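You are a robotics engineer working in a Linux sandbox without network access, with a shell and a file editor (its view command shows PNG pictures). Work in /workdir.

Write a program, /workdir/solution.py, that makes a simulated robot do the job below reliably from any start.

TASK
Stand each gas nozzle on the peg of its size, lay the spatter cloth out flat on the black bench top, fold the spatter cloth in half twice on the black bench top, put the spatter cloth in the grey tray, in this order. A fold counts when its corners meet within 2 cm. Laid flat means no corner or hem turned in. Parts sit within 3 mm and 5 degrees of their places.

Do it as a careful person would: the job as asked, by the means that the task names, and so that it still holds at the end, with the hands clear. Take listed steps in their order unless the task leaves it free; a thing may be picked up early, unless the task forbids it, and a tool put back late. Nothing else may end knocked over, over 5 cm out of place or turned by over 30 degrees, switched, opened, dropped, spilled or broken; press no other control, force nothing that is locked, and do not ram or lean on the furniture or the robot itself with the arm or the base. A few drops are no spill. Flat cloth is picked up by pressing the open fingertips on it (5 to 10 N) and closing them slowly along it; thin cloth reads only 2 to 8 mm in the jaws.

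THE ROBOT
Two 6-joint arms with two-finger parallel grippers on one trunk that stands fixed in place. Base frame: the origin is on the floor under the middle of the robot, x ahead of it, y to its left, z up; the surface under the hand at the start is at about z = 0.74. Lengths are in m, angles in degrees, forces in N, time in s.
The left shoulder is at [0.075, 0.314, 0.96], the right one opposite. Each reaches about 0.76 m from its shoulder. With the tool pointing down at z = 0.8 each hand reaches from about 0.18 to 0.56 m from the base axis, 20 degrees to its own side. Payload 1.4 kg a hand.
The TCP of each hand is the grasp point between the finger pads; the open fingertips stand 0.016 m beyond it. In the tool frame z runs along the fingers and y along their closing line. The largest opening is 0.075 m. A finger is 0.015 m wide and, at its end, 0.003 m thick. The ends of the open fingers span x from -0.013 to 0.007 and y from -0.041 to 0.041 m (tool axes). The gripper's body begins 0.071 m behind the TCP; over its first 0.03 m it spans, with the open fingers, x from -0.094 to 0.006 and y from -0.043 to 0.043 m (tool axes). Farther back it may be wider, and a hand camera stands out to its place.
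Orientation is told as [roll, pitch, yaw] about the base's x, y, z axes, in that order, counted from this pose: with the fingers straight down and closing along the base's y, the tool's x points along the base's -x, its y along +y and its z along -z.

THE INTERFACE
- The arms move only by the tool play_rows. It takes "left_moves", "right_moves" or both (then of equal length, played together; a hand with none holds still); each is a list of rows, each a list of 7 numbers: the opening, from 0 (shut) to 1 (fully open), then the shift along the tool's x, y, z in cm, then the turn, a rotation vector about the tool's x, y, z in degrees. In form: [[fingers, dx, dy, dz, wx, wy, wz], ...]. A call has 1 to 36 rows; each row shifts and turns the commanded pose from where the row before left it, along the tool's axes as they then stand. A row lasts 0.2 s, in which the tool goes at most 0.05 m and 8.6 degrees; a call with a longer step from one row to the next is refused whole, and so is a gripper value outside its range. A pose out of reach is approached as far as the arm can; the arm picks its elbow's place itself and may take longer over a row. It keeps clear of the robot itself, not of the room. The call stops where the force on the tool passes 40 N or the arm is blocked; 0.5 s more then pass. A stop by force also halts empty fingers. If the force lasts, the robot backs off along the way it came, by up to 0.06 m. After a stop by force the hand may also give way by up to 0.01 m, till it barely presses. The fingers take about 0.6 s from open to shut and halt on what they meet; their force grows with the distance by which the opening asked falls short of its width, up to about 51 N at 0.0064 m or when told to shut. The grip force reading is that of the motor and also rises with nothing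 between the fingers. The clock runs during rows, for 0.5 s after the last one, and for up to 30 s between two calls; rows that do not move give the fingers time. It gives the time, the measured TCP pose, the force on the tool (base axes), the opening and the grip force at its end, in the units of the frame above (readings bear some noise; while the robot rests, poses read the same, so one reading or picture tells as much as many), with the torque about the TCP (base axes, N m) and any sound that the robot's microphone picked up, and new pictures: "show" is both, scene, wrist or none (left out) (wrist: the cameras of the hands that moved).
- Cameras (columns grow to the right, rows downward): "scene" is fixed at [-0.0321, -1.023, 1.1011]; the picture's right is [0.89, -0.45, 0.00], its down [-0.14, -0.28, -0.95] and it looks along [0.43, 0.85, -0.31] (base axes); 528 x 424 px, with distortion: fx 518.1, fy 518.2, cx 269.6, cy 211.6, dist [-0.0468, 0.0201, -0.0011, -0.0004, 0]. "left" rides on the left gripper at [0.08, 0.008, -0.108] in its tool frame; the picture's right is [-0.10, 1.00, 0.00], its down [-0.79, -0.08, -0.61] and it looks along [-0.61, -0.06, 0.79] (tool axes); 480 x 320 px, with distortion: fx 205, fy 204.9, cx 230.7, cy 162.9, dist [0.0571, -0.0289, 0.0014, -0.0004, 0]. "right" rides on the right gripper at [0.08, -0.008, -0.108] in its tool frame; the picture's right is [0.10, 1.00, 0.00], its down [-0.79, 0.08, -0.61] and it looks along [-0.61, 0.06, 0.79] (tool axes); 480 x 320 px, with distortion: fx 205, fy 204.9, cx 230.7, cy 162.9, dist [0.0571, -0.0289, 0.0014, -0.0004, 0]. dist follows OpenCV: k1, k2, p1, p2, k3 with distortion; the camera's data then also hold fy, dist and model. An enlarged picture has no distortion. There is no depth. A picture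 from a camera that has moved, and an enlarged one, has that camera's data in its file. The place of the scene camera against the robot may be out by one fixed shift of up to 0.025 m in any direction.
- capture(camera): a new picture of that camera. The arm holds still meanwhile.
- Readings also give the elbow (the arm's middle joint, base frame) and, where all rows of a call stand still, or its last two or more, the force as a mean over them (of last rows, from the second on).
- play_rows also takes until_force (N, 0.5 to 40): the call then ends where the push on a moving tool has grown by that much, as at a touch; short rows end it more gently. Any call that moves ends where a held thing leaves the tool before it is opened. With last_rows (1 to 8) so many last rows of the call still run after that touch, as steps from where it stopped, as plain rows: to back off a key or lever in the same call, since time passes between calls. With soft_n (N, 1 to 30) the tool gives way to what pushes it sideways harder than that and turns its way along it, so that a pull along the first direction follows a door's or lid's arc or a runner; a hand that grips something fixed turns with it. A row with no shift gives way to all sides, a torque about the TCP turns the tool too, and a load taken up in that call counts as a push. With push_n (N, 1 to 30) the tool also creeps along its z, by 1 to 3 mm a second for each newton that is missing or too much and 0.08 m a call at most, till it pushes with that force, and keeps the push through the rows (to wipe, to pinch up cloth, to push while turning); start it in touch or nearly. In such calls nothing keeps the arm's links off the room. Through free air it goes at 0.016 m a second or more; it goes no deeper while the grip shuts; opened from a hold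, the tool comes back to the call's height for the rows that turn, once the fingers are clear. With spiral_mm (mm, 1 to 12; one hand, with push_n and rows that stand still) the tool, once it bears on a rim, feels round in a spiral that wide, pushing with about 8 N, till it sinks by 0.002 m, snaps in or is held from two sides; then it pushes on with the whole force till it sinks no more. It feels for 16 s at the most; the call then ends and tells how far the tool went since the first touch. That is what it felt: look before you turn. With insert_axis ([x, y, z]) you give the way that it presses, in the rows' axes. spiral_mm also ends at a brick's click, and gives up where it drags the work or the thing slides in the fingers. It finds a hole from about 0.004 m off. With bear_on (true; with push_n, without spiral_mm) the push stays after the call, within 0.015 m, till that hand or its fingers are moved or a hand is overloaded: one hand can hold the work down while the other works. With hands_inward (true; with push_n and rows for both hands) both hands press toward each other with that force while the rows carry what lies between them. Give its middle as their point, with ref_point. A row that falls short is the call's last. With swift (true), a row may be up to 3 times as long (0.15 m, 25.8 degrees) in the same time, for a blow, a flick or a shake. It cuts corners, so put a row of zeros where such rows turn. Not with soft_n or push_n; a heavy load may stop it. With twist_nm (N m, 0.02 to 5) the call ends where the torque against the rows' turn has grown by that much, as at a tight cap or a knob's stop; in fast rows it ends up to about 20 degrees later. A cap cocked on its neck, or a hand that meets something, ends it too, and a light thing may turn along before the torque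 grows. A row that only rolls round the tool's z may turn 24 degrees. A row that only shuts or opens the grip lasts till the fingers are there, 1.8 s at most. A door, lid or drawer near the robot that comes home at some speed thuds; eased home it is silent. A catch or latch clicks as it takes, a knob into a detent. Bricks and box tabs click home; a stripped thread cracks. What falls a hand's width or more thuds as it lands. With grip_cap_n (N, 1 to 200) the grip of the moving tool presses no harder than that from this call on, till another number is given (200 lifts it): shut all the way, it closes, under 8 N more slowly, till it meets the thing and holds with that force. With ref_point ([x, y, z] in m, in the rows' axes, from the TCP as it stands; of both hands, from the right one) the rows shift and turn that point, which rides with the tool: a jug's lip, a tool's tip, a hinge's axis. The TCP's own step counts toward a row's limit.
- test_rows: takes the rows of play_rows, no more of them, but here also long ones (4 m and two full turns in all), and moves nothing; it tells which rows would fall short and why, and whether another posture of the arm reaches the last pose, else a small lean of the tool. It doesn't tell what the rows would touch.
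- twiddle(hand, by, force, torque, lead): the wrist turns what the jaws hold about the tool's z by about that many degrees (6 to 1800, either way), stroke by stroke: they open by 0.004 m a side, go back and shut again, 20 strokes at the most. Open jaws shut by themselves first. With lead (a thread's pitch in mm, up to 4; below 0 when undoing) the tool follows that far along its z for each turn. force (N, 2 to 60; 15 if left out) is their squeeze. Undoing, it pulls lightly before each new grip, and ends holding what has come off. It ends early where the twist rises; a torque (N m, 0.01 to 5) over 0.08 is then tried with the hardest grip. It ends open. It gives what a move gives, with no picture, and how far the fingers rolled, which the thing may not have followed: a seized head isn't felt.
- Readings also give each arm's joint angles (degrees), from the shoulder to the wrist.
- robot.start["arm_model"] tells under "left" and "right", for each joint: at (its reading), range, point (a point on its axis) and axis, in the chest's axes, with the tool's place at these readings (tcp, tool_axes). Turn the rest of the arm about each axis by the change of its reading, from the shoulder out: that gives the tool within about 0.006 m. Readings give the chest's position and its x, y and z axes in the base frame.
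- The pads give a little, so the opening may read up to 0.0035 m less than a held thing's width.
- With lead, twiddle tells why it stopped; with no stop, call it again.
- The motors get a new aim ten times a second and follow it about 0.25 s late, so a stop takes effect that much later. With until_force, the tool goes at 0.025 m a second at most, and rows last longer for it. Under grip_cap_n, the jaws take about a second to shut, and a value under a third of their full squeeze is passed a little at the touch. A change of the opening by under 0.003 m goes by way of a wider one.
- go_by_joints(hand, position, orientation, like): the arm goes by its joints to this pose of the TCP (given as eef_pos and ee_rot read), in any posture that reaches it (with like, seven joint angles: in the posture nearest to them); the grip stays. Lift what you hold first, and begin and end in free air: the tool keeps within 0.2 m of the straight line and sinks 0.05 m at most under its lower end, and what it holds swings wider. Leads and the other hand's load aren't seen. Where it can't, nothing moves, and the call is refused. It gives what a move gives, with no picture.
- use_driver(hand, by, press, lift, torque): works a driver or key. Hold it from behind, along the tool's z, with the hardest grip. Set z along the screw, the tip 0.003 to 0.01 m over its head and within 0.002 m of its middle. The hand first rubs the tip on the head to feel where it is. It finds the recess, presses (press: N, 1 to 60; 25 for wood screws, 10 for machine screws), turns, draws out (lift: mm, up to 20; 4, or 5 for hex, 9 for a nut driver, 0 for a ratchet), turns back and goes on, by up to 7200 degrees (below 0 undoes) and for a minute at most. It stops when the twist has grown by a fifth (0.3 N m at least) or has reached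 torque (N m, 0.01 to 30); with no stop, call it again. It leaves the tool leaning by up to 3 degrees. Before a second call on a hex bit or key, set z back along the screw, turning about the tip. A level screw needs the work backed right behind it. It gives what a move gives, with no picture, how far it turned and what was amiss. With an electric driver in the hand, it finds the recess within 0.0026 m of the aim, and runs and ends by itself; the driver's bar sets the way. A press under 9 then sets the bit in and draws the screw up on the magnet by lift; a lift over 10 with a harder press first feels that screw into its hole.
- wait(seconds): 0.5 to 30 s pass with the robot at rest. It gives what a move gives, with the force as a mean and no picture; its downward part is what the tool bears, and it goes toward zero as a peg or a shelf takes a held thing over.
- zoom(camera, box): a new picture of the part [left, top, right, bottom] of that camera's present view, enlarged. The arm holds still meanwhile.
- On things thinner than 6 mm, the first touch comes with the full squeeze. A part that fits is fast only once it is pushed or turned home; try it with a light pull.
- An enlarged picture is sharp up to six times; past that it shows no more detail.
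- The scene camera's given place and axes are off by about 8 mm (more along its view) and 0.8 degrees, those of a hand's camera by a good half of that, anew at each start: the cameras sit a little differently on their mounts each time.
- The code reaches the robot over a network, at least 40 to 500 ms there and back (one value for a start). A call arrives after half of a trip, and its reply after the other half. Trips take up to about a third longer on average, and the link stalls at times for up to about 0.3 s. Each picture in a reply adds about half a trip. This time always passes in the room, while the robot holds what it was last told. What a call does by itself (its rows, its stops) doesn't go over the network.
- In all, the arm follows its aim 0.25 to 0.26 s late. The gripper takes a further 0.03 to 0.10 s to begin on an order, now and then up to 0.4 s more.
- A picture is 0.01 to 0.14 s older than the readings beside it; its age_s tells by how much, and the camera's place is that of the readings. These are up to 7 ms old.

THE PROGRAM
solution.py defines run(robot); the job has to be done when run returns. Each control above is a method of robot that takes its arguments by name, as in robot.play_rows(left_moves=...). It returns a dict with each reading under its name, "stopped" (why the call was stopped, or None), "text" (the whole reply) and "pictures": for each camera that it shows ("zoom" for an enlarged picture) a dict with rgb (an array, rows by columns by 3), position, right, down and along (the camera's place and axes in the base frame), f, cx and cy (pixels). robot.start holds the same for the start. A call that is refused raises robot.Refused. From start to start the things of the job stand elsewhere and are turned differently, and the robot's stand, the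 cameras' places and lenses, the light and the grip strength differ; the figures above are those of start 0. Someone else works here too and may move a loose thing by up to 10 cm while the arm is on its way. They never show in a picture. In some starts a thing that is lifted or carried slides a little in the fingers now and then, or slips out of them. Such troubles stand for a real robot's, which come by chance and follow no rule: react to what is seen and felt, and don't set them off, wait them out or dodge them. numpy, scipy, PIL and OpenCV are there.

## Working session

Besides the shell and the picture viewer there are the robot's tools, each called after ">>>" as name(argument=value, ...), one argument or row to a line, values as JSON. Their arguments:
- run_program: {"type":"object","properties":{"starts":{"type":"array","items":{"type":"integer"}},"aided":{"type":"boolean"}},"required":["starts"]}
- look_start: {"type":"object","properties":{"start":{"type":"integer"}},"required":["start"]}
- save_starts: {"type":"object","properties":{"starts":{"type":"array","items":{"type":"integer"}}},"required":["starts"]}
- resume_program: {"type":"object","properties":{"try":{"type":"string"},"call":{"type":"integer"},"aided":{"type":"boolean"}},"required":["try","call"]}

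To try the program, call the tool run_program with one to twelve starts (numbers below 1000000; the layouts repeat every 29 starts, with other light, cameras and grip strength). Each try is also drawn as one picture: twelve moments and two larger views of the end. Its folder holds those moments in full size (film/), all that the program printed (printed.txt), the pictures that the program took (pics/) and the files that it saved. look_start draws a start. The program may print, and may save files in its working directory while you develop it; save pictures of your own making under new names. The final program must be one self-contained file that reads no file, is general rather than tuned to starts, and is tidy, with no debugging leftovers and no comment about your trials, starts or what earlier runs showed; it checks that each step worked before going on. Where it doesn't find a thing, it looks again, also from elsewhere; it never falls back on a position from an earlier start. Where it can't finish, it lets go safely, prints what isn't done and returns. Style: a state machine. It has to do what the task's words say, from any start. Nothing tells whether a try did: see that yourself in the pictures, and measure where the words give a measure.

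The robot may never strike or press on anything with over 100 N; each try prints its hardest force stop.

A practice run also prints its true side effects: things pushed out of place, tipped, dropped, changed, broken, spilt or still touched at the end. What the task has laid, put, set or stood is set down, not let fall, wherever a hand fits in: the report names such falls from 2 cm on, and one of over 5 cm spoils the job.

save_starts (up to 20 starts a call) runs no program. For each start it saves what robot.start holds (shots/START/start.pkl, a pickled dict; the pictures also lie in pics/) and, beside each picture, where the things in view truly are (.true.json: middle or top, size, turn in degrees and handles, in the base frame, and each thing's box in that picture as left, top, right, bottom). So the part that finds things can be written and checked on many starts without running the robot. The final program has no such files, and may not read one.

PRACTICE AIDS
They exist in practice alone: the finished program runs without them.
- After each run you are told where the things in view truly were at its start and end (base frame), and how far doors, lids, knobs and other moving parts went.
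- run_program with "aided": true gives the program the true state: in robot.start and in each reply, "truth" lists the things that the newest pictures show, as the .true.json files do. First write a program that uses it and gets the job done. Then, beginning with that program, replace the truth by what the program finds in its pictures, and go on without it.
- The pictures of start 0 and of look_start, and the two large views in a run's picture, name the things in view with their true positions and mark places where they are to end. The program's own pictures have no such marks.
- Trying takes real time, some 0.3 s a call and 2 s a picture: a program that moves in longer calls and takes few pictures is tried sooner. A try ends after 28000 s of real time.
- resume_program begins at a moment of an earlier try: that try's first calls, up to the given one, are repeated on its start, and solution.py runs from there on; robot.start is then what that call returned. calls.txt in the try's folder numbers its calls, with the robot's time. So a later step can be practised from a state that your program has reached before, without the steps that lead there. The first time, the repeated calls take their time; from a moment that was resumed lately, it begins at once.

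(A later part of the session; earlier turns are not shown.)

```bash
cd /workdir; cat src/25_cloth.py src/30_arm.py
```

```text
# ---------------------------------------------------------------- the bench and the tray

class Room:
    """A map of what stands in the way on the bench: pale things, the tray and the strip."""

    GRID = Grid((0.05, -0.85), (1.0, 0.95), 0.005)

    def __init__(self, strip):
        self.strip, self.tray = strip, None
        self.pale, self.bare = np.zeros((2, *self.GRID.shape), bool)

    def add(self, view):
        lightness, plain = view.pale()
        lightness, seen = view.from_above(lightness, self.GRID, BENCH)
        plain = seen & (view.from_above(plain.astype(np.uint8), self.GRID, BENCH)[0] > 0)
        pale = (plain & (lightness > 0.5)).astype(np.uint8)
        things = np.zeros_like(pale)
        for contour in cv2.findContours(pale, cv2.RETR_EXTERNAL, cv2.CHAIN_APPROX_SIMPLE)[0]:
            if cv2.contourArea(contour) * self.GRID.step ** 2 > 0.003:
                cv2.fillConvexPoly(things, cv2.convexHull(contour), 1)
        self.pale |= things > 0
        self.bare |= plain & (things == 0) & (np.abs(lightness) < 0.3)

    def clearances(self, low_things=True):
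        """A function that gives the distance of points from the things; negative inside."""
        taken = (self.pale & ~self.bare).astype(np.uint8)
        taken = cv2.morphologyEx(taken, cv2.MORPH_OPEN, np.ones((3, 3)))
        taken = cv2.morphologyEx(taken, cv2.MORPH_CLOSE, np.ones((15, 15)))
        boxes = [rectangle(self.strip.p, np.degrees(self.strip.pose[2]), *PLATE[:2])]
        boxes += [self.tray.corners] if self.tray else []
        for box in boxes if low_things else []:
            cv2.fillConvexPoly(taken, self.GRID.cell(box)[:, ::-1].round().astype(np.int32), 1)
        distances = np.minimum(cv2.distanceTransform(1 - taken, cv2.DIST_L2, 5), 100)
        distances -= cv2.distanceTransform(taken, cv2.DIST_L2, 5)
        return lambda points: self.GRID.step * map_coordinates(
            distances, self.GRID.cell(points).T, order=1, mode='nearest')


class Tray:
    """The tray as a pale square; its way is the axis that points most to the right."""

    def __init__(self, view):
        lightness, plain = view.pale()
        votes = np.where(plain, np.clip(lightness * 4 - 0.8, -0.4, 1), 0)
        size, z = (TRAY_SIDE, TRAY_SIDE), BENCH + TRAY_HEIGHT
        grid = Grid(view.p[:2] - 0.6, view.p[:2] + 0.6, 0.008)
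        _, place, yaw = best_box(view, votes, grid, z, size, range(-45, 45, 6))
        grid = Grid(place - 0.24, place + 0.24, 0.003)
        match, self.p, yaw = best_box(view, votes, grid, z, size, np.arange(-6, 7, 1.5) + yaw)
        self.yaw = wrapped(yaw, 90)
        self.way = -across(direction(self.yaw))
        self.corners = rectangle(self.p, self.yaw, *size)
        self.match, self.found = match, match > 0.6


# ---------------------------------------------------------------- the cloth in the picture

def cloth_mask(view):
    orange = ((view.warmth > 0.14) & (view.redness > 0.28 * view.warmth)
              & (view.redness < 0.85 * view.warmth) & (view.hidden == 0))
    return cv2.morphologyEx(orange.astype(np.uint8), cv2.MORPH_OPEN, np.ones((3, 3)))


def cloth_patches(view, z):
    """The contours of all large pieces of cloth in the picture."""
    contours, _ = cv2.findContours(cloth_mask(view), cv2.RETR_EXTERNAL, cv2.CHAIN_APPROX_NONE)
    least = min(0.01 * view.hidden.size, (0.04 * view.f / (view.p[2] - z)) ** 2)
    return [contour[:, 0] for contour in contours if cv2.contourArea(contour) > least]


def cloth_edges(view, z=BENCH + 0.002):
    """Points of the cloth's outline that are really seen, on a level plane."""
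    pixels = np.vstack(cloth_patches(view, z) + [np.zeros((0, 2), int)])
    margin = 2 * int(2 + view.f / 80) + 1
    blind = cv2.dilate(view.hidden, np.ones((margin, margin)))
    blind[:3] = blind[-3:] = blind[:, :3] = blind[:, -3:] = 1
    return view.on_plane(pixels[blind[pixels[:, 1], pixels[:, 0]] == 0], z)[:, :2]


def fitted_line(points, way):
    """A point on the line through the points, and its direction as near as may be to the way."""
    line = cv2.fitLine(points.astype(np.float32), cv2.DIST_L1, 0, 1e-4, 1e-3).ravel().astype(float)
    return line[2:], line[:2] * np.sign(line[:2] @ way)


class Corner:
    """A corner of the cloth and the ways in which its two hems leave it."""

    def __init__(self, p, ways, blunt=0.0):
        self.p, self.ways, self.blunt = p, ways, blunt

    @property
    def angle(self):
        return float(np.degrees(np.arccos(np.clip(self.ways[0] @ self.ways[1], -1, 1))))

    def inside(self, first, second):
        """The place so far along the first hem and so far along the second."""
        return self.p + self.ways[0] * first + self.ways[1] * second

    def on_outline(self, edges, within=0.04, span=(0.006, 0.05)):
        """This corner as these outline points show it, or None."""
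        near = edges[np.linalg.norm(edges - self.p, axis=1) < within + span[1]]
        if len(near) < 10:
            return None
        tip = near[np.argmin(near @ (self.ways[0] + self.ways[1]))]
        offsets = edges - tip
        distances = np.linalg.norm(offsets, axis=1)
        lines = []
        for way, other in (self.ways, self.ways[::-1]):
            hem = edges[(distances > span[0]) & (distances < span[1])
                        & (offsets @ way > offsets @ other)]
            if len(hem) < 5 or np.ptp(hem @ way) < 0.012:
                return None
            lines.append(fitted_line(hem, way))
        corner = Corner(tip, [way for _, way in lines])
        if length(tip - self.p) > within or not 50 < corner.angle < 130:
            return None
        normals = np.array([across(way) for _, way in lines])
        crossing = np.linalg.solve(normals, [across(way) @ point for point, way in lines])
        corner.blunt = float(np.linalg.norm(near - crossing, axis=1).min())
        corner.p = crossing if corner.blunt < 0.006 else tip
        return corner

    def on_cloth(self, view, within=0.05):
        """This corner where it lies on top of other cloth, found by its hems' shadows, or None."""
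        grid = Grid(self.p - 0.12, self.p + 0.12, 0.001)
        inner = cv2.erode(cloth_mask(view), np.ones((9, 9))).astype(np.float32)
        light, seen = view.from_above(view.light, grid, BENCH + 0.004)
        inner = view.from_above(inner, grid, BENCH + 0.004)[0] * seen
        around = (cv2.GaussianBlur(light * inner, (0, 0), 4)
                  / (cv2.GaussianBlur(inner, (0, 0), 4) + 1e-3))
        dark = (around - cv2.GaussianBlur(light, (0, 0), 0.8)) * (inner > 0.99)
        dark = np.clip(dark / np.sqrt((dark ** 2).sum() / (inner.sum() + 1) + 1e-12), -1.0, 1.0)
        steps = np.arange(-within, within, grid.step)
        places = self.p + np.stack(np.meshgrid(steps, steps), -1).reshape(-1, 2)
        scores, ways = [], []
        for way in self.ways:
            trials = [direction(heading(way) + off) for off in range(-18, 19, 2)]
            lines = np.array([map_coordinates(
                dark, grid.cell(places[:, None] + np.linspace(0.002, 0.06, 30)[:, None] * trial).T,
                order=1).mean(0) for trial in trials])
            scores.append(lines.max(0))
            ways.append(np.array(trials)[lines.argmax(0)])
        best = np.argmax(np.sqrt(np.maximum(scores, 0)).sum(0))
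        corner = Corner(places[best], [way[best] for way in ways])
        corner.score = [score[best] for score in scores]
        return corner if min(corner.score) > 0.2 else None


class Outline:
    """The cloth's outline on the bench, from views of one camera."""

    GRID = Grid((0.05, -0.85), (0.95, 0.6), 0.002)

    def __init__(self, views, z=BENCH + 0.002):
        cloth, seen = np.zeros((2, *self.GRID.shape), bool)
        for view in views:
            mask = np.zeros_like(view.hidden)
            cv2.drawContours(mask, [patch[:, None] for patch in cloth_patches(view, z)], -1, 1, -1)
            mask, shown = view.from_above(mask, self.GRID, z)
            cloth |= shown & (mask > 0)
            seen |= shown
        _, labels, boxes, _ = cv2.connectedComponentsWithStats(
            cv2.dilate(cloth.astype(np.uint8), np.ones((25, 25))))
        self.found = len(boxes) > 1
        if not self.found:
            return
        cloth &= labels == 1 + boxes[1:, 4].argmax()
        points = self.GRID.place(np.argwhere(cloth)).astype(np.float32)
        self.hull = cv2.convexHull(points)[:, 0].astype(float)
        self.area = cv2.contourArea(self.hull.astype(np.float32))
        edges = np.vstack([cloth_edges(view, z) for view in views])
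        low, high = self.hull.min(0) - 0.01, self.hull.max(0) + 0.01
        self.edges = edges[((edges > low) & (edges < high)).all(1)]
        blind = cv2.dilate((~seen).astype(np.uint8), np.ones((7, 7)))
        self.whole = not blind[tuple(self.GRID.cell(self.polygon()).round().astype(int).T)].any()

    def polygon(self):
        return cv2.approxPolyDP(self.hull.astype(np.float32), 0.012, True)[:, 0].astype(float)

    def corners(self, yaw=0.0):
        """Near left, near right, far right and far left corner as seen along about this yaw."""
        middle, size, angle = cv2.minAreaRect(self.hull.astype(np.float32))
        quarters = round((yaw - angle) / 90)
        box = rectangle(middle, angle + 90 * quarters, *(size[::-1] if quarters % 2 else size))
        corners = []
        for k, (sideways, lengthways) in enumerate([(1, 3), (0, 2), (3, 1), (2, 0)]):
            guess = Corner(box[k], [unit(box[sideways] - box[k]), unit(box[lengthways] - box[k])])
            corner = guess.on_outline(self.edges, 0.07, (0.025, 0.09))
            if corner is None:
                guess.blunt = float(np.linalg.norm(self.hull - guess.p, axis=1).min())
            corners.append(corner or guess)
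        return corners

    def long_hem(self):
        """The best square corner, and where the other end of its long hem lies if turned in."""
        polygon, options = self.polygon(), []
        for k, vertex in enumerate(polygon):
            ways = [unit(polygon[(k + step) % len(polygon)] - vertex) for step in (1, -1)]
            for guess in (Corner(vertex, ways), Corner(vertex, ways[::-1])):
                corner = guess.on_outline(self.edges, 0.03, (0.01, 0.14))
                if corner is not None:
                    opposite = np.linalg.norm(self.hull - corner.inside(LONG, SHORT), axis=1).min()
                    options.append((abs(corner.angle - 90) / 200 + opposite, corner))
        if not options:
            return None
        free = min(options, key=lambda option: option[0])[1]
        inward = across(free.ways[0]) * np.sign(across(free.ways[0]) @ free.ways[1])
        along, deep = ((self.edges - free.p) @ way for way in (free.ways[0], inward))
        hem_end = along[np.abs(deep) < 0.01].max()
        crease = self.edges[(deep > 0.015) & (deep < 0.15) & (along > hem_end - 0.03)]
        if len(crease) < 5:
            return None
        origin, way = fitted_line(crease, inward)
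        ways = [mirrored(hem, np.zeros(2), way) for hem in (-free.ways[0], inward)]
        return free, Corner(mirrored(free.inside(LONG, 0), origin, way), ways)


# ---------------------------------------------------------------- arms

class Chain:
    """The kinematics of one arm."""

    def __init__(self, model, chest):
        self.moving = [k for k, axis in enumerate(model['axis']) if length(axis) > 0.5]
        self.rest = np.radians(model['at'])[self.moving]
        self.low, self.high = np.radians(model['range'])[self.moving].T
        self.points = np.array(model['point'])[self.moving] + chest
        self.axes = np.array([unit(model['axis'][k]) for k in self.moving])
        self.tcp = np.array(model['tcp']) + chest
        self.tool = Rotation.from_matrix(np.array(model['tool_axes']).T).as_matrix()
        self.shoulder = self.points[0]

    def forward(self, joints):
        R, t, axes, points = np.eye(3), np.zeros(3), [], []
        for axis, point, angle in zip(self.axes, self.points, joints - self.rest):
            axes.append(R @ axis)
            points.append(R @ point + t)
            step = turn(axis * angle)
            R, t = R @ step, t + R @ (point - step @ point)
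        p = R @ self.tcp + t
        return p, R @ self.tool, np.vstack([np.cross(axes, p - np.array(points)).T, np.array(axes).T])

    def solve(self, p, R):
        """Joint angles for this pose and whether they reach it."""
        azimuth = heading(p - self.shoulder)
        swing = np.radians([azimuth, azimuth - heading(np.cross(R[:, 1], UP))])
        joints = np.radians([0.0, 30.0, 90.0, 50.0, 90.0, 0.0])
        joints[0] = swing[0] * self.axes[0, 2]
        joints[5] = swing[1] * self.axes[0, 2]
        previous = np.inf
        for count in range(25):
            now, axes, jacobian = self.forward(joints)
            error = np.r_[p - now, 0.2 * cv2.Rodrigues(R @ axes.T)[0].ravel()]
            if length(error) < 5e-4 or (count > 5 and length(error) > 0.97 * previous):
                break
            previous = length(error)
            jacobian[3:] *= 0.2
            step = np.linalg.solve(jacobian.T @ jacobian + 2e-5 * np.eye(6), jacobian.T @ error)
            joints = np.clip(joints + step * min(1.0, 0.5 / np.abs(step).max()), self.low, self.high)
        return joints, length(error) < 5e-4


def tips_at(place, height, R):
    """The TCP pose that puts the fingertips this high over a place on the bench."""
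    return at(place, BENCH + height) - R[:, 2] * TIP, R


def rolling_axis(R):
    """The level axis about which a turn raises one fingertip against the other."""
    return unit(np.cross(R[:, 1], UP))


def row_count(shift, swing, step):
    return int(max(1, np.ceil(length(shift) / step), np.ceil(np.degrees(length(swing)) / 7.5)))


class Arm:
    """One arm with its camera. Poses are the true ones, as far as they are known."""

    SIGMA = np.r_[[0.02] * 6, [0.004] * 3, [0.025] * 3, [0.001] * 3, [0.012] * 3]
    STIFFNESS = np.array([80.0, 80.0, 80.0, 10.0, 10.0, 10.0])  # of the joints, N m per radian

    def __init__(self, link, name):
        start = link.robot.start
        self.link, self.name = link, name
        self.side = 1 if name == 'left' else -1
        self.chain = Chain(link.model[name], np.array(start['chest position']))
        self.grip = min(1.0, self.width / FULL_OPENING)
        self.offsets = np.zeros(len(self.SIGMA))  # of the joints, in base axes, in tool axes
        self.shift = np.zeros(3)  # of the fingers against the camera
        self.roll = 0.0  # at which both fingertips last bore alike
        p, R = self.reading()
        self.lens = View(link.picture(name))
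        self.mount_p, self.mount_R = R.T @ (self.lens.p - p), R.T @ self.lens.R

    def value(self, key):
        return self.link.reading[f'{self.name}_{key}']

    @property
    def width(self):
        return self.value('gripper_width')

    def reading(self):
        return np.array(self.value('eef_pos')), from_angles(*self.value('ee_rot'))

    def joints(self):
        return np.radians(self.value('joint angles'))[self.chain.moving]

    def error_basis(self, joints):
        _, R, jacobian = self.chain.forward(joints)
        return np.hstack([jacobian, np.eye(6), np.kron(np.eye(2), R)])

    def pose(self):
        p, R = self.reading()
        error = self.error_basis(self.joints()) @ self.offsets
        return p + error[:3], turn(error[3:]) @ R

    def as_read(self, p, R):
        error = self.error_basis(self.chain.solve(p, R)[0]) @ self.offsets
        return p - error[:3], turn(-error[3:]) @ R

    def reaches(self, p, R):
        """Whether the pose lies in reach with some room to every limit."""
        chain = self.chain
        joints, solved = chain.solve(np.asarray(p, float), R)
        if solved:
            joints, solved = chain.solve(*self.as_read(p, R))
        room = np.minimum(joints - chain.low, chain.high - joints).min()
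        return solved and room > np.radians(4) and joints[2] > np.radians(36)

    def tips(self):
        p, R = self.pose()
        return p + R[:, 2] * TIP

    def yielding(self, force):
        """The change of the command that makes the tool press down where it stands."""
        jacobian = self.chain.forward(self.joints())[2]
        return -force * (jacobian / self.STIFFNESS) @ jacobian[2]

    def tip_moment(self):
        """The torque that tells which fingertip bears more."""
        R = self.pose()[1]
        moment = np.array(self.value('moment')) - np.cross(R[:, 2] * TIP, self.value('ft_force'))
        return float(moment @ rolling_axis(R))

    def rows(self, path, step=0.04, counts=None):
        """Rows through the poses (p, R, grip) of a path; counts fixes the rows of each leg."""
        rows, (p, R) = [], self.reading()
        for leg, (goal_p, goal_R, grip) in enumerate(path):
            goal_p, goal_R = self.as_read(np.asarray(goal_p, float), goal_R)
            swing = turn_vector(R.T @ goal_R)
            number = counts[leg] if counts else row_count(goal_p - p, swing, step)
            for k in range(number):
                shift = (R @ turn(swing * k / number)).T @ (goal_p - p) * 100 / number
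                rows.append([grip, *shift, *np.degrees(swing / number)])
            p, R = goal_p, goal_R
        return rows

    def play(self, rows, **options):
        return self.link.play({self: rows}, **options)

    def move(self, p, R=None, grip=None, step=0.04, within=0.012, tries=3):
        """Goes straight to a pose, and on until it is there; tells whether it got there."""
        R = self.pose()[1] if R is None else R
        grip = self.grip if grip is None else grip
        for _ in range(tries):
            self.play(self.rows([(p, R, grip)], step))
            now_p, now_R = self.pose()
            if length(now_p - p) < within and length(turn_vector(now_R.T @ R)) < 0.02 + 3 * within:
                return True
        return False

    def travel(self, p, R, grip=None, height=0.87):
        """Goes to a pose in free air, by way of a safe height."""
        grip = self.grip if grip is None else grip
        now_p, now_R = self.pose()
        path = []
        if now_p[2] < height - 0.015:
            path.append((at(now_p, height), now_R, self.grip))
        if now_p[0] < 0.27 and abs(now_p[1]) < 0.3 and length((p - now_p)[:2]) > 0.1:
            path.append(([0.29, now_p[1], max(height, now_p[2])], now_R, self.grip))
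        start_yaw, end_yaw = (heading(np.cross(axes[:, 1], UP)) for axes in (now_R, R))
        if abs(start_yaw - end_yaw) > 120:
            middle = at((now_p + p) / 2, max(height, (now_p[2] + p[2]) / 2))
            path.append((middle, pointing((start_yaw + end_yaw) / 2, 10), grip))
        if p[2] < height - 0.015:
            path.append((at(p, height), R, grip))
        self.play(self.rows(path + [(p, R, grip)], 0.045))
        return length(self.pose()[0] - p) < 0.012 or self.move(p, R, grip, tries=2)

    def set_grip(self, opening, **options):
        return self.play([[opening / FULL_OPENING, 0, 0, 0, 0, 0, 0]], **options)

    def park(self):
        place = at(self.chain.shoulder + [0.17, 0.15 * self.side, 0], 0.96)
        if length(self.pose()[0] - place) > 0.03:
            self.travel(place, pointing(25 * self.side), 1.0, height=0.9)

    def leaning(self, p, R, lean):
        """The axes R leant away from the shoulder, which lengthens the reach."""
        outward = unit(at(p - self.chain.shoulder, 0))
        return turn(np.cross(outward, UP) * np.radians(lean)) @ R

    def viewpoint(self, target, distance, yaw, lowest=0.86):
        """A pose in reach from which the camera sees the target above the fingers."""
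        sight = self.mount_p + self.mount_R @ unit([0.0, -0.42, 1.0]) * distance
        options = [(lean, off) for lean in (0, 8, 16, 24, 32, 40, 48, -10)
                   for off in (0, 15, -15, 30, -30, 50, -50)]
        for lean, off in sorted(options, key=lambda o: abs(o[0]) + 0.6 * abs(o[1])):
            R = self.leaning(target, pointing(yaw + off), lean)
            p = target - R @ sight
            p = at(p, max(p[2], lowest))
            if self.reaches(p, R):
                return p, R
        return None

    def look_at(self, target, distance, yaw):
        pose = self.viewpoint(target, distance, yaw)
        if pose is None:
            return None
        self.travel(*pose, grip=1.0)
        return self.look()

    def tilted(self, place, yaw, least=0):
        """The least tilted axes with a level closing line that reach the place on the bench."""
        for tilt in range(least, 46, 5):
            R = pointing(yaw, tilt)
            if all(self.reaches(*tips_at(place, height, R)) for height in (0.0, 0.08)):
                return R
        raise Trouble(f'the {self.name} hand does not reach the cloth')

    def stretched(self, place, height, R):
        """The pose with the fingertips over the place, leant as far as the reach asks."""
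        for lean in range(0, 81, 4):
            pose = tips_at(place, height, self.leaning(at(place, 0), R, lean))
            if self.reaches(*pose):
                return pose
        raise Trouble(f'the {self.name} hand does not reach far enough')

    def look_from(self, p, yaw, grip=1.0):
        self.travel(*self.stretched(p, p[2] - BENCH - TIP, pointing(yaw)), grip=grip)
        return self.look()

    def look(self, around=None, margin=0.0):
        """A picture, enlarged to the given points if there are any."""
        box = None
        if around is not None:
            lens = copy.copy(self.lens)
            p, R = self.pose()
            lens.p, lens.R = p + R @ (self.mount_p - self.shift), R @ self.mount_R
            pixels = np.clip(lens.pixels(around), 0, lens.size)
            pad = 2 * margin * lens.f / max(0.08, lens.local(around)[:, 2].mean())
            size = lens.size * np.clip(((np.ptp(pixels, axis=0) + pad) / lens.size).max(), 0.2, 0.9)
            corner = np.clip((pixels.min(0) + pixels.max(0) - size) / 2, 0, lens.size - size)
            box = [int(value) for value in (*corner, *(corner + size))]
        view = View(self.link.picture(self.name, box))
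        view.read_R = view.R @ self.mount_R.T
        view.read_p = view.p - view.read_R @ self.mount_p
        view.arm, view.basis, view.opening = self, self.error_basis(self.joints()), self.width
        return self.placed(view)

    def placed(self, view):
        """The view with its camera where it is now believed to have been."""
        error = view.basis @ self.offsets
        view.tool_p, view.tool_R = view.read_p + error[:3], turn(error[3:]) @ view.read_R
        view.p = view.tool_p + view.tool_R @ (self.mount_p - self.shift)
        view.R = view.tool_R @ self.mount_R
        view.hidden = np.zeros_like(view.hidden)
        for body in gripper_bodies(view.opening):
            view.hide(body @ view.tool_R.T + view.tool_p)
        return view

    def find_fingers(self, views):
        """Measures how the camera sits on its mount from views with the fingers open."""
        light = np.mean([view.light for view in views], axis=0)
        shift, share = finger_shift(views[0], light, self.mount_R.T, -self.mount_R.T @ self.mount_p,
                                    views[0].opening)
        if share > 0.6:
            self.shift = shift
        return share > 0.6


class Link:
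    """The calls to the robot and its latest readings."""

    def __init__(self, robot):
        self.robot, self.reading = robot, robot.start
        self.model = robot.start['arm_model']

    def picture(self, camera, box=None):
        if box is None:
            return self.robot.capture(camera=camera)['pictures'][camera]
        return self.robot.zoom(camera=camera, box=box)['pictures']['zoom']

    def play(self, moves, **options):
        """Plays the rows of one or both arms; tells why they were stopped, if they were."""
        for first in range(0, len(next(iter(moves.values()))), 36):
            part = {arm: [[float(value) for value in row] for row in rows[first:first + 36]]
                    for arm, rows in moves.items()}
            self.reading = self.robot.play_rows(
                **{f'{arm.name}_moves': rows for arm, rows in part.items()}, **options)
            for arm, rows in part.items():
                arm.grip = rows[-1][0]
            if self.reading['stopped']:
                return self.reading['stopped']
        return None

    def wait(self, seconds):
        self.reading = self.robot.wait(seconds=seconds)


class Calibration:
    """Estimates the strip's place and both arms' offsets from all views of the strip."""

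    LOOSENESS = np.diag(np.r_[[0.0012] * 3, [0.004] * 3] ** 2)

    def __init__(self, arms, strip):
        self.arms, self.first, self.strip = arms, strip, strip
        self.equations = []

    def add(self, view, fit):
        self.add_all([(view, fit)])

    def add_all(self, sightings):
        """Takes in fits of the strip to views that their arms have just placed."""
        self.equations += [self.equation(view, fit) for view, fit in sightings]
        sigma = np.r_[Arm.SIGMA, Arm.SIGMA, 0.05, 0.05, 0.2]
        matrix = np.diag(sigma ** -2) + sum(a.T @ w @ a for a, w, _ in self.equations)
        state = np.linalg.solve(matrix, sum(a.T @ w @ b for a, w, b in self.equations))
        for arm, offsets in zip(self.arms, state[:-3].reshape(2, -1)):
            arm.offsets = offsets
        self.strip = Strip(*(self.first.pose + state[-3:]))

    def equation(self, view, fit):
        arm, count = view.arm, len(Arm.SIGMA)
        to_tool = lever(view.tool_p - view.p)
        from_tool = np.linalg.inv(to_tool)
        information = from_tool.T @ fit.information @ from_tool
        information = np.linalg.solve(np.eye(6) + information @ self.LOOSENESS, information)
        sliding = lever(view.tool_p - self.strip.p)[:, [0, 1, 5]]
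        row = np.zeros((6, 2 * count + 3))
        row[:, count * self.arms.index(arm):][:, :count] = view.basis
        row[:, -3:] = -sliding
        seen = (to_tool @ fit.x + view.basis @ arm.offsets
                - sliding @ (self.strip.pose - self.first.pose))
        return row, information, seen
```

```bash
cd /workdir; cat src/40_hands.py src/50_survey.py; cat dev/hook.py dev/ylib.py dev/y.sh dev/y1.py
```

```text
# ---------------------------------------------------------------- handling cloth

STILL = [0.0] * 6


class Hands:
    """One or two arms that move in step."""

    def __init__(self, *arms):
        self.arms, self.link = arms, arms[0].link

    def follow(self, legs, grip, step=0.03, **options):
        """Goes through legs of one pose for each arm."""
        counts, last = [], [arm.pose() for arm in self.arms]
        for leg in legs:
            counts.append(max(row_count(np.subtract(p, p0), turn_vector(R0.T @ R), step)
                              for (p0, R0), (p, R) in zip(last, leg)))
            last = leg
        return self.link.play({arm: arm.rows([(*leg[k], grip) for leg in legs], counts=counts)
                               for k, arm in enumerate(self.arms)}, **options)

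    def go(self, legs, grip, step=0.03):
        """Like follow, but makes sure that the hands get there."""
        for _ in range(3):
            stopped = self.follow(legs, grip, step)
            if stopped:
                raise Trouble(f'a move was stopped: {stopped}')
            gaps = [length(arm.pose()[0] - p) for arm, (p, _) in zip(self.arms, legs[-1])]
            if max(gaps) < 0.025:
                return
            legs = legs[-1:]
        raise Trouble('the hands do not get to their places')

    def hover(self, goals, height, opening):
        """Brings the fingertips over (place, axes), by way of a safe height."""
        ends = [tips_at(place, height, R) for place, R in goals]
        poses, legs = [arm.pose() for arm in self.arms], []
        if max(length((p - end)[:2]) for (p, _), (end, _) in zip(poses, ends)) > 0.06:
            legs.append([(at(p, max(p[2], 0.86)), R) for p, R in poses])
            legs.append([([max(end[0], 0.3), end[1] + 0.02 * arm.side, 0.87], R)
                         for arm, (end, R) in zip(self.arms, ends)])
        self.go(legs + [ends], opening / FULL_OPENING, 0.045)

    def nudge(self, changes, grip, count):
        """Rows that shift and turn each arm's command by a small change (base axes)."""
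        moves = {}
        for arm, change in zip(self.arms, changes):
            R = arm.reading()[1]
            moves[arm] = [[grip, *(R.T @ change[:3] * 100 / count),
                           *np.degrees(R.T @ change[3:] / count)]] * count
        return moves

    def play(self, *parts):
        return self.link.play({arm: sum((part[arm] for part in parts), []) for arm in self.arms})

    def grips(self, values):
        return {arm: [[value, *STILL] for value in values] for arm in self.arms}

    def press(self, goals, opening, force, top):
        """Sets the open fingertips down at (place, axes) so that both bear alike."""
        grip = opening / FULL_OPENING
        slopes = [R[2, 1] for _, R in goals]
        goals = [(place, turn(rolling_axis(R) * arm.roll) @ R)
                 for arm, (place, R) in zip(self.arms, goals)]
        for height, step in ((0.04, 0.03), (0.012, 0.015), (0.012, 0.015)):
            self.follow([[tips_at(place, top + height, R) for place, R in goals]], grip, step)
        gaps = [np.r_[tips_at(place, top, R)[0] - arm.pose()[0], turn_vector(R @ arm.pose()[1].T)]
                for arm, (place, R) in zip(self.arms, goals)]
        presses = [arm.yielding(force) for arm in self.arms]
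        self.play(self.nudge(gaps, grip, 4), self.nudge(presses, grip, 6), self.grips([grip] * 2))
        rolls = [0.0] * len(self.arms)
        for _ in range(7):
            changes = []
            for k, arm in enumerate(self.arms):
                lack, lean = force - arm.value('ft_force')[2], arm.tip_moment()
                uneven = abs(lean) > 0.25 * force * opening and lack < force / 2
                if uneven and rolls[k] is not None:
                    turned = rolls[k] * lean < 0
                    roll = -rolls[k] / 2 if turned else rolls[k] or np.sign(lean) * 0.011
                    rolls[k] = roll if abs(roll) > 0.004 else None
                else:
                    roll = 0.0
                changes.append(arm.yielding(np.clip(lack, -6, 6) * (abs(lack) > 2))
                               + np.r_[0, 0, 0, rolling_axis(arm.pose()[1]) * roll])
            if not np.any(changes):
                break
            self.play(self.nudge(changes, grip, 2), self.grips([grip]))
        for arm, slope in zip(self.arms, slopes):
            arm.roll = float(np.clip(arm.pose()[1][2, 1] - slope, -0.035, 0.035))
        return presses

    def pinch(self, goals, opening, force=8.0, top=0.002):
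        """Presses the open fingertips on the cloth and shuts them slowly along it."""
        presses = self.press(goals, opening, force, top)
        count = int(opening / 0.0045)
        grips = np.linspace(opening / FULL_OPENING, 0, count + 1)[1:]
        self.play(self.grips([*grips, 0.0, 0.0]))
        self.play(self.nudge([-press for press in presses], 0.0, 3))

    def let_go(self, opening=0.04, rise=0.08):
        grip = opening / FULL_OPENING
        self.play(self.grips([grip * share for share in (0.25, 0.5, 0.75, 1, 1)]))
        self.rise(rise, grip)

    def rise(self, height, grip):
        self.follow([[(p + UP * height, R) for p, R in (arm.pose() for arm in self.arms)]], grip, 0.02)

    def set_down(self, top, force):
        """Rows that bring the fingertips down on the cloth to bear with this force."""
        return self.nudge([np.r_[0, 0, BENCH + top - arm.tips()[2], 0, 0, 0] + arm.yielding(force)
                           for arm in self.arms], 0.0, 5)

    def spread(self, opening=0.045):
        """Undoes a pinch: sets the tips down and draws the outer one outward along the bench."""
        count = int(opening / 0.005)
        ways = [arm.pose()[1][:2, 1] * arm.side for arm in self.arms]
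        parting = self.nudge([np.r_[way * opening / 2, 0, 0, 0, 0] for way in ways], 0.0, count)
        for arm, rows in parting.items():
            parting[arm] = [[opening / FULL_OPENING * (k + 1) / count, *row[1:]]
                            for k, row in enumerate(rows)]
        self.play(self.set_down(0.002, 4.0), parting, self.grips([opening / FULL_OPENING] * 2))
        self.rise(0.1, opening / FULL_OPENING)

    def slide(self, legs, top, force=4.0):
        """Presses the shut fingertips on the cloth and takes it through legs of (place, axes)."""
        self.hover(legs[0], 0.06, 0.0)
        for _ in range(2):
            self.follow([[tips_at(place, top + 0.012, R) for place, R in legs[0]]], 0.0, 0.015)
        self.play(self.set_down(top, force), self.grips([0.0] * 2))
        for leg in legs[1:]:
            lacks = [np.clip(force - arm.value('ft_force')[2], -4, 3) for arm in self.arms]
            goals = [tips_at(place, arm.tips()[2] - BENCH, R) for arm, (place, R) in zip(self.arms, leg)]
            extra = [arm.yielding(0.7 * lack) for arm, lack in zip(self.arms, lacks)]
            self.follow([[(p + more[:3], turn(more[3:]) @ R)
                          for (p, R), more in zip(goals, extra)]], 0.0, 0.012)
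        self.play(self.nudge([np.r_[0, 0, 0.005, 0, 0, 0] - arm.yielding(force)
                              for arm in self.arms], 0.0, 3))
        self.rise(0.09, 0.0)


# ---------------------------------------------------------------- the survey

class Survey:
    """Finds the peg strip and learns from it how the hands lie against their readings."""

    FIRST_LOOKS = [(0.33, 0.22, 75), (0.33, 0.40, -75), (0.33, 0.05, 75), (0.40, 0.30, 0),
                   (0.25, 0.45, 0), (0.30, -0.05, 0)]
    # along and across the strip, the camera's distance, the hand's yaw
    LEFT_LOOKS = [(0.0, 0.06, 0.3, 70), (-0.03, 0.08, 0.27, -75), (0.05, 0.0, 0.24, -10),
                  (-0.08, -0.02, 0.22, -40)]
    # the hand's place against the strip's near end, its height and its yaw
    RIGHT_LOOKS = [(0.08, -0.2, 0.93, 75), (0.02, -0.13, 0.86, 20), (0.12, -0.1, 0.88, 45),
                   (0.04, -0.17, 0.92, -30)]

    def __init__(self, left, right):
        self.left, self.right = left, right
        self.calibration, self.views = None, []

    @property
    def strip(self):
        return self.calibration.strip

    def make(self):
        self.right.park()
        self.views = [self.find_strip()]
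        for x, y, distance, yaw in self.LEFT_LOOKS:
            self.take(self.left.look_at(self.strip.point(x, y), distance, yaw))
        self.left.park()
        for x, y, z, yaw in self.RIGHT_LOOKS:
            p = at(self.strip.point(-PLATE[0] / 2) + [x, y, 0], z)
            self.take(self.right.look_from(p, yaw))
        return self.refine()

    def find_strip(self):
        for x, y, yaw in self.FIRST_LOOKS:
            view = self.left.look_from([x, y, 0.97], yaw)
            rough = spot_strip(view)
            if rough is None:
                continue
            ways = [Strip(*rough.pose[:2], rough.pose[2] + half) for half in (0, np.pi)]
            fit, strip = max(((way.search(view, (0.012, 0.04)), way) for way in ways),
                             key=lambda pair: pair[0].hits)
            if fit.share > 0.5 and fit.hits > 60:
                self.calibration = Calibration([self.left, self.right], strip)
                self.calibration.add(view, fit)
                return view
        raise Trouble('the peg strip is not to be seen')

    def take(self, view):
        if view is not None:
            self.views.append(view)
            self.learn(view, (0.008, 0.04))

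    def learn(self, view, sigma):
        fit = self.strip.search(view.arm.placed(view), sigma)
        if fit.share > 0.5 and fit.hits > 40:
            self.calibration.add(view, fit)
            return True
        return False

    def refine(self):
        """Goes through all views again with the cameras' mounts measured."""
        arms = [self.left, self.right]
        for arm in arms:
            arm.find_fingers([view for view in self.views if view.arm is arm])
        self.calibration = Calibration(arms, self.strip)
        found = [self.strip.search(view.arm.placed(view), (0.006, 0.02)) for view in self.views]
        good = [(view, fit) for view, fit in zip(self.views, found)
                if fit.share > 0.5 and fit.hits > 40]
        self.calibration.add_all(good)
        return all(sum(view.arm is arm for view, _ in good) >= 2 for arm in arms)


# ================================================================ dev hook
import pickle, time, sys, traceback, os
np.set_printoptions(precision=4, suppress=True, linewidth=200)
LOG = open('log.txt', 'w', buffering=1)
T0 = time.time()
MODEL = None
def log(*a): print(*a, file=LOG)
def both(*a): log(*a); print(*a, flush=True)
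class Spy:
    def __init__(s, robot):
        s.robot, s.Refused = robot, robot.Refused
        s.start = dict(robot.start); s.n = 0; s.pics = []; s.last = s.start
        s.truth = {}; s.note(s.start)
        if 'arm_model' not in s.start:
            s.start['arm_model'] = MODEL
    def note(s, r):
        for t in r.get('truth') or []:
            s.truth[t['name'] + (' floor' if t['name'] == 'grey tray' and 'top' in t else '')] = t
    def thing(s, n):
        for k, t in s.truth.items():
            if k.startswith(n): return t
    def __getattr__(s, name):
        f = getattr(s.robot, name)
        def call(**kw):
            r = f(**kw); s.n += 1; s.note(r)
            if 'time_s' in r: s.last = r
            opt = {k: (len(v) if k.endswith('moves') else v) for k, v in kw.items()}
            txt = ''
            if name in ('play_rows', 'wait', 'go_by_joints'):
                for h in ('left', 'right'):
                    if h + '_moves' in kw or name == 'wait' or kw.get('hand') == h:
                        txt += f" | {h[0]} {r[h+'_eef_pos']} {r[h+'_ee_rot']} F{r[h+'_ft_force']} w{r[h+'_gripper_width']} {r[h+'_finger_force']}"
                x = {k: v for k, v in r.items() if not k.startswith(('left_', 'right_', 'chest', 'time_s', 'text', 'truth', 'pictures')) and v and 'joints allow' not in k}
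                if x: txt += f' {x}'
            log(f"#{s.n} t={s.last.get('time_s')} {name} {opt}{txt}")
            for cam, p in (r.get('pictures') or {}).items():
                s.pics.append(dict(p, n=s.n, cam=kw.get('camera', cam), box=kw.get('box'), truth=r.get('truth'),
                                   state={k: v for k, v in s.last.items() if k not in ('pictures', 'text', 'arm_model', 'truth')}))
            return r
        return call
    def save(s):
        pickle.dump(s.pics, open('log.pkl', 'wb'))
def draw_strip(view, strip, name):
    im = cv2.resize(view.rgb, None, fx=2, fy=2, interpolation=cv2.INTER_CUBIC)
    for body in [PLATE_BODY] + PEG_HEADS:
        pts, _ = outline(view, body, view.R.T @ strip.R, view.R.T @ (strip.p - view.p), 4)
        if len(pts):
            for u in view.pixels(pts @ strip.R.T + strip.p): cv2.circle(im, tuple(int(a) for a in np.clip(u * 2 + .5, -9, 9999)), 1, (255, 0, 255), -1)
    im[cv2.resize(view.hidden, None, fx=2, fy=2) > 0] //= 2
    cv2.imwrite(name, im[..., ::-1])

import glob, re
def mm(v): return (np.array(v, float) * 1000).round().astype(int).tolist()
def m1(v): return (np.array(v, float) * 1000).round(1).tolist()
def wrap(cls, name, after=None, before=None):
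    f = getattr(cls, name)
    def g(self, *a, **k):
        if before: before(self, *a, **k)
        r = f(self, *a, **k)
        if after: after(self, r, *a, **k)
        return r
    setattr(cls, name, g)
class Y:
    def __init__(s, robot):
        s.spy = Spy(robot); s.link = Link(s.spy)
        s.L, s.R = Arm(s.link, 'left'), Arm(s.link, 'right')
        s.k = int(re.findall(r'start(\d+)', os.getcwd())[-1])
    def calibrate(s):
        old = sorted(glob.glob(f'/workdir/runs/*_start{s.k}/cal.pkl'))
        if old:
            s.L.offsets, s.L.shift, s.R.offsets, s.R.shift, pose = pickle.load(open(old[-1], 'rb')); s.strip = Strip(*pose)
        else:
            v = Survey(s.L, s.R); v.make(); s.strip = v.strip
            pickle.dump((s.L.offsets, s.L.shift, s.R.offsets, s.R.shift, s.strip.pose), open('cal.pkl', 'wb'))
        s.room = Room(s.strip)
    def cloth(s, tag='', say=both):
        s.link.picture('scene'); c = s.spy.thing('spatter'); k = np.array(c['own_corners'])
        d = lambda i, j: mm(k[i, :2] - k[j, :2])
        if tag.startswith('f1'): t = f'gaps {d(0,3)} {d(1,2)}'
        elif tag.startswith('f2'): t = f'max {max(mm([length(a-b) for a in k for b in k]))} 0-1 {d(0,1)} 3-2 {d(3,2)} 0-3 {d(0,3)} 1-2 {d(1,2)}'
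        else: t = f'sides {mm([length(k[i] - k[i-3]) for i in range(4)])} c0 {mm(k[0]-[0,0,.74])}'
        say(f'#{s.spy.n}', tag, t, c['lies_open'], mm(c['top_z'] - .74)); log('   corners', mm(k))
        return k
def run(robot):
    global y
    y = Y(robot)
    try: go(y)
    except Trouble as t: both(f'#{y.spy.n} TROUBLE', t); log(traceback.format_exc())
    except Exception: both(traceback.format_exc()[-900:])
    y.spy.save(); both('real', round(time.time() - T0))
def pinch_note(h, r, goals, *a, **k):
    both(f'#{y.spy.n} pinch', [(arm.name[0], m1(arm.width)) for arm in h.arms])
    log('   tips off', [mm(arm.tips() - at(g[0], BENCH)) for arm, g in zip(h.arms, goals)])
wrap(Hands, 'pinch', pinch_note)
def nozzles(y):
    N = NozzleWork(y.L, y.strip, y.room); y.R.park(); st = {}
    def chosen(n, r): st['n'] = y.spy.n; st['t'] = f"{r[0]} t{round(np.degrees(np.arccos(-r[1][2,2])))} y{round(heading(rolling_axis(r[1])))},{round(heading(rolling_axis(r[2])))}"
    wrap(NozzleWork, 'choose', chosen)
    def aimed(n, r, size, *a): f, h, d = n.seen; st['t'] += f" w{m1(y.L.width - 2 * nozzle_radius(size))} cam{mm(f.x[:3])} {f.share:.1f} in{m1(d)} {h.share:.1f}"
    wrap(NozzleWork, 'aim', aimed)
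    def inserted(n, r, home, R): st['t'] += f" end{m1(y.L.pose()[0] - home)} F{y.L.value('ft_force')[2]} c{y.spy.n - st['m']}"
    wrap(NozzleWork, 'insert', inserted, lambda *a: st.update(m=y.spy.n))
    N.search(); both('found', sorted(N.loose), y.spy.n)
    for _ in range(8):
        if len(N.seated) == 6: break
        try:
            if not N.loose: N.search()
            if not N.loose: break
            N.move_one(); both(f"#{st['n']}", st['t'], f'{N.sat.share:.1f}')
        except Trouble as t:
            both(f"#{st['n']}", st['t'], 'TROUBLE', t); N.search()
    y.L.park()
def cloth(y, upto=9):
    W = ClothWork(y.L, y.R, y.room); y.L.park(); W.find_tray()
    for k in range(4):
        O = W.overview(); c = O.corners()
        if k: both('  seen', mm(W.sides(c)), mm([q.blunt for q in c]), W.is_flat(O))
        if W.is_flat(O) or k == 3: break
        W.lay_flat(O); y.cloth('laid')
    if upto < 1 or O.area < .9 * LONG * SHORT: return
    W.fold(c, W.FIRST_FOLD, SHORT, False); y.cloth('f1'); both('  used', mm(W.note['used']), 'moved', mm(np.subtract(W.note['far2'], W.note['far'])))
    c = W.overview().corners(); both('  seen', mm(W.sides(c)))
    if upto < 2: return
    W.turn_round(c); y.cloth('f1 turned')
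    c = W.overview().corners(); both('  seen', mm(W.sides(c)), mm(c[0].p), mm(c[3].p))
    W.fold(c, W.SECOND_FOLD, LONG, True); y.cloth('f2'); both('  moved', mm(np.subtract(W.note['far2'], W.note['far'])))
    c = W.packet(); both('  seen', mm(W.sides(c)))
    if W.line_up(c): y.cloth('f2 slid'); c = W.packet()
    W.put_in_tray(c); y.R.look(); y.R.park(); y.cloth('f2 tray')
#!/bin/bash
# y.sh experiment.py : lib + hook + ylib + experiment
cd /workdir; python - <<P > /tmp/model.py
import pickle; print('MODEL =',repr(pickle.load(open('shots/0/start.pkl','rb'))['arm_model']))
P
cat src/[1-8]*.py dev/hook.py /tmp/model.py dev/ylib.py $1 > solution.py; python -m py_compile solution.py
def go(y):
    y.calibrate()
    if y.k in (2, 6, 9, 17, 20, 26): nozzles(y)
    else: cloth(y)
```

```bash
cd /workdir; cat src/60_nozzles.py
```

```text
# ---------------------------------------------------------------- standing the nozzles

def nozzle_grasp(size, foot, R):
    """The TCP that holds the round foot of an upright nozzle just behind the fingertips."""
    height = 0.002 + nozzle_height(size) / 4 + 0.005 * length(R[:2, 2])
    return foot + UP * height - R[:, 2] * (TIP - 0.006)


def nozzle_opening(size, room):
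    return 2 * (nozzle_radius(size) + room)


class NozzleWork:
    """Finds the nozzles and stands them on their pegs with one hand."""

    # along and across the strip, the hand's yaw
    LOOKS = [(-0.09, 0.15, 0), (0.07, 0.17, 60), (0.04, 0.15, -60), (-0.16, 0.26, 45),
             (0.0, 0.33, 60), (0.0, -0.08, -50), (-0.2, 0.02, 0)]
    HOVER = 0.075

    def __init__(self, arm, strip, room):
        self.arm, self.strip, self.room = arm, strip, room
        self.loose, self.seated = {}, set()

    def search(self):
        """Looks round until every nozzle is accounted for."""
        self.loose = {}
        for x, y, yaw in self.LOOKS:
            view = self.arm.look_at(self.strip.point(x, y), 0.3, yaw)
            if view is None:
                continue
            self.room.add(view)
            clearance = self.room.clearances(low_things=False)
            for spot in brown_spots(view):
                known = any(length((spot - other.p)[:2]) < 0.025 for other in self.loose.values())
                if not known and not self.strip.covers(spot) and clearance([spot])[0] > -0.01:
                    nozzle = self.identify(spot)
                    if nozzle is not None and nozzle.size not in self.seated:
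                        self.loose[nozzle.size] = nozzle
            if len(self.loose) + len(self.seated) == len(SIZES):
                break

    def identify(self, place, margin=0.04):
        """The nozzle that an enlarged picture shows near this place, or None."""
        view = self.arm.look([at(place, BENCH + 0.02)], margin)
        spots = [spot for spot in brown_spots(view) if length((spot - place)[:2]) < 0.025]
        if not spots:
            return None
        nozzle = standing_nozzle(view, min(spots, key=lambda spot: length((spot - place)[:2])))
        return nozzle if nozzle.fits else None

    def best_yaw(self, size, foot, tilt, room, liked, clearance):
        """The yaw that keeps the hand clearest of other things there, with that clearance."""
        others = [(other.size, other.p) for other in self.loose.values() if other.size != size]
        others += [(other, self.strip.seat(other)) for other in self.seated]
        body = gripper_points(nozzle_opening(size, room))
        outward, options = heading(foot - self.arm.chain.shoulder), []
        for yaw in outward + np.arange(-100, 101, 10):
            R = pointing(yaw, tilt)
            points = body @ R.T + nozzle_grasp(size, foot, R)
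            gaps = [0.012, (clearance(points) + 0.2 * (points[:, 2] - BENCH)).min() - 0.01]
            for other, p in others:
                beside = np.linalg.norm((points - p)[:, :2], axis=1) - nozzle_radius(other)
                gaps.append(np.maximum(beside, points[:, 2] - p[2] - nozzle_height(other)).min())
            if foot[2] < BENCH + PLATE[2] / 2:
                beside = np.abs((points - self.strip.p) @ self.strip.R) - PLATE * [0.5, 0.5, 1]
                gaps.append(beside.max(1).min())
            options.append((min(gaps) - abs(yaw - liked) * 3e-5, yaw))
        for gap, yaw in sorted(options, reverse=True):
            R = pointing(yaw, tilt)
            p = nozzle_grasp(size, foot, R)
            if self.arm.reaches(p, R) and self.arm.reaches(p + UP * self.HOVER, R):
                return gap, yaw
        return -np.inf, outward

    def plan(self, nozzle):
        """The worth of the best way to move this nozzle, and the hand's axes at both ends."""
        clearance = self.room.clearances(low_things=False)
        seat, plans = self.strip.seat(nozzle.size), []
        for tilt in (0, 10, 20, 28, 35, 41, 46, 49):
            put_gap, put_yaw = self.best_yaw(nozzle.size, seat, tilt, 0.005, 0, clearance)
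            if put_gap > -np.inf:
                gap, yaw = self.best_yaw(nozzle.size, nozzle.p, tilt, 0.008, put_yaw, clearance)
                plans.append((min(gap, put_gap, 0.008), pointing(yaw, tilt), pointing(put_yaw, tilt)))
                if plans[-1][0] >= 0.008:
                    break
        return max(plans, key=lambda plan: plan[0])

    def choose(self):
        """The largest nozzle that can be taken freely, else the one with the most room."""
        options = []
        for size in sorted(self.loose, reverse=True):
            options.append((*self.plan(self.loose[size]), size))
            if options[-1][0] >= 0.008:
                break
        worth, take_R, put_R, size = max(options, key=lambda option: option[0])
        if worth < -0.01:
            raise Trouble('no nozzle can be taken')
        return size, take_R, put_R

    def take(self, size, R):
        """Picks the nozzle up; gives its foot and axis in the tool's axes."""
        arm, opening = self.arm, nozzle_opening(size, 0.008)
        nozzle = self.loose.pop(size)
        above = nozzle_grasp(size, nozzle.p, R) + UP * self.HOVER
        arm.travel(above, R, opening / FULL_OPENING, height=0.84)
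        for height in (0.03, 0.0):
            nozzle = self.identify(nozzle.p, 0.03)
            if nozzle is None or nozzle.size != size:
                raise Trouble(f'the {size} mm nozzle is not where it was')
            goal = nozzle_grasp(size, nozzle.p, R) + UP * height
            arm.move(goal + UP * 0.003, R, step=0.012, tries=1)
        arm.move(goal, R, step=0.005, within=0.002)
        p, R = arm.pose()
        arm.set_grip(0.0, grip_cap_n=self.GRIP)
        if abs(arm.width - 2 * nozzle_radius(size) + 0.001) > 0.003:
            self.release(size)
            raise Trouble(f'the {size} mm nozzle is not in the fingers')
        foot = R.T @ (nozzle.p - p) * [1, 0, 1]
        arm.move(p + UP * self.HOVER, R, step=0.02, tries=1)
        return foot, unit(R.T @ UP * [1, 0, 1])

    GRIP = 200

    def holds(self, size):
        if self.arm.width < 2 * nozzle_radius(size) - 0.008:
            raise Trouble(f'the {size} mm nozzle has slipped out')

    def aim(self, size, foot, axis):
        """The pose that seats the held nozzle, from pictures of the peg and of the fingers."""
        arm = self.arm
        view = arm.look()
        fit = self.strip.fit(view, (0.002, 0.008), (6, 4, 3, 2))
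        change = fit.x if fit.share > 0.4 and fit.hits > 30 else np.zeros(6)
        back = turn(change[3:]).T
        top = self.strip.seat(size) + UP * PEG_HEIGHT
        top = view.p + back @ (top - view.p - change[:3])
        p, R = view.tool_p, view.tool_R
        view = arm.look([p + R @ (foot + axis * 0.015)], 0.028)
        held = Nozzle(view, size, p + R @ foot, R @ axis, [0.001, 0.001, 0.003, 0.03, 0.03, 0.001],
                      (20, 12, 7, 4, 2.5))
        self.seen = fit, held, R.T @ (held.p - p) - foot
        if held.fits:
            foot, axis = R.T @ (held.p - p), R.T @ held.axis
        R = turn(np.cross(R @ axis, back @ UP)) @ R
        return top - UP * PEG_HEIGHT - R @ foot, R

    def put(self, size, R, foot, axis):
        arm = self.arm
        home = self.strip.seat(size) - R @ foot
        arm.travel(home + UP * 0.065, R, height=0.84)
        for _ in range(3):
            self.holds(size)
            arm.move(home + UP * (PEG_HEIGHT + 0.018), R, step=0.015, within=0.004, tries=2)
            self.holds(size)
            home, R = self.aim(size, foot, axis)
            if self.insert(home, R):
                self.release(size)
                return
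        self.release(size)
        raise Trouble(f'the {size} mm nozzle does not go on its peg')

    def insert(self, home, R):
        """Lowers the nozzle over the peg; tells whether it went home."""
        arm = self.arm
        for height in (0.01, 0.005, 0.003, 0.003, 0.003, 0.003, 0.003):
            arm.move(home + UP * (PEG_HEIGHT + height), R, step=0.005, tries=1)
            if height < 0.004 and length((arm.pose()[0] - home)[:2]) < 0.0007:
                break
        for height in (0.009, 0.0, -0.002):
            arm.move(home + UP * height, R, step=0.003, tries=1)
        if (arm.pose()[0] - home)[2] > 0.006:
            arm.play([[0.0, *STILL]] * 3, push_n=10, spiral_mm=4,
                     insert_axis=[float(value) for value in R.T @ -UP])
        return (arm.pose()[0] - home)[2] < 0.006

    def release(self, size):
        grip = nozzle_opening(size, 0.005) / FULL_OPENING
        p, R = self.arm.pose()
        self.arm.set_grip(grip * FULL_OPENING)
        self.arm.move(p + UP * 0.065, R, step=0.015, tries=1)

    def sits(self, size):
        """Whether an enlarged picture shows the right nozzle down on this peg."""
        seat = self.strip.seat(size)
        view = self.arm.look([seat + UP * 0.02], 0.035)
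        nozzle = standing_nozzle(view, seat, seat[2], [size])
        self.sat = nozzle
        return nozzle.fits and length(nozzle.p - seat) < 0.006

    def move_one(self):
        size, take_R, put_R = self.choose()
        self.put(size, put_R, *self.take(size, take_R))
        if not self.sits(size):
            raise Trouble(f'the {size} mm nozzle is not seen on its peg')
        self.seated.add(size)
```

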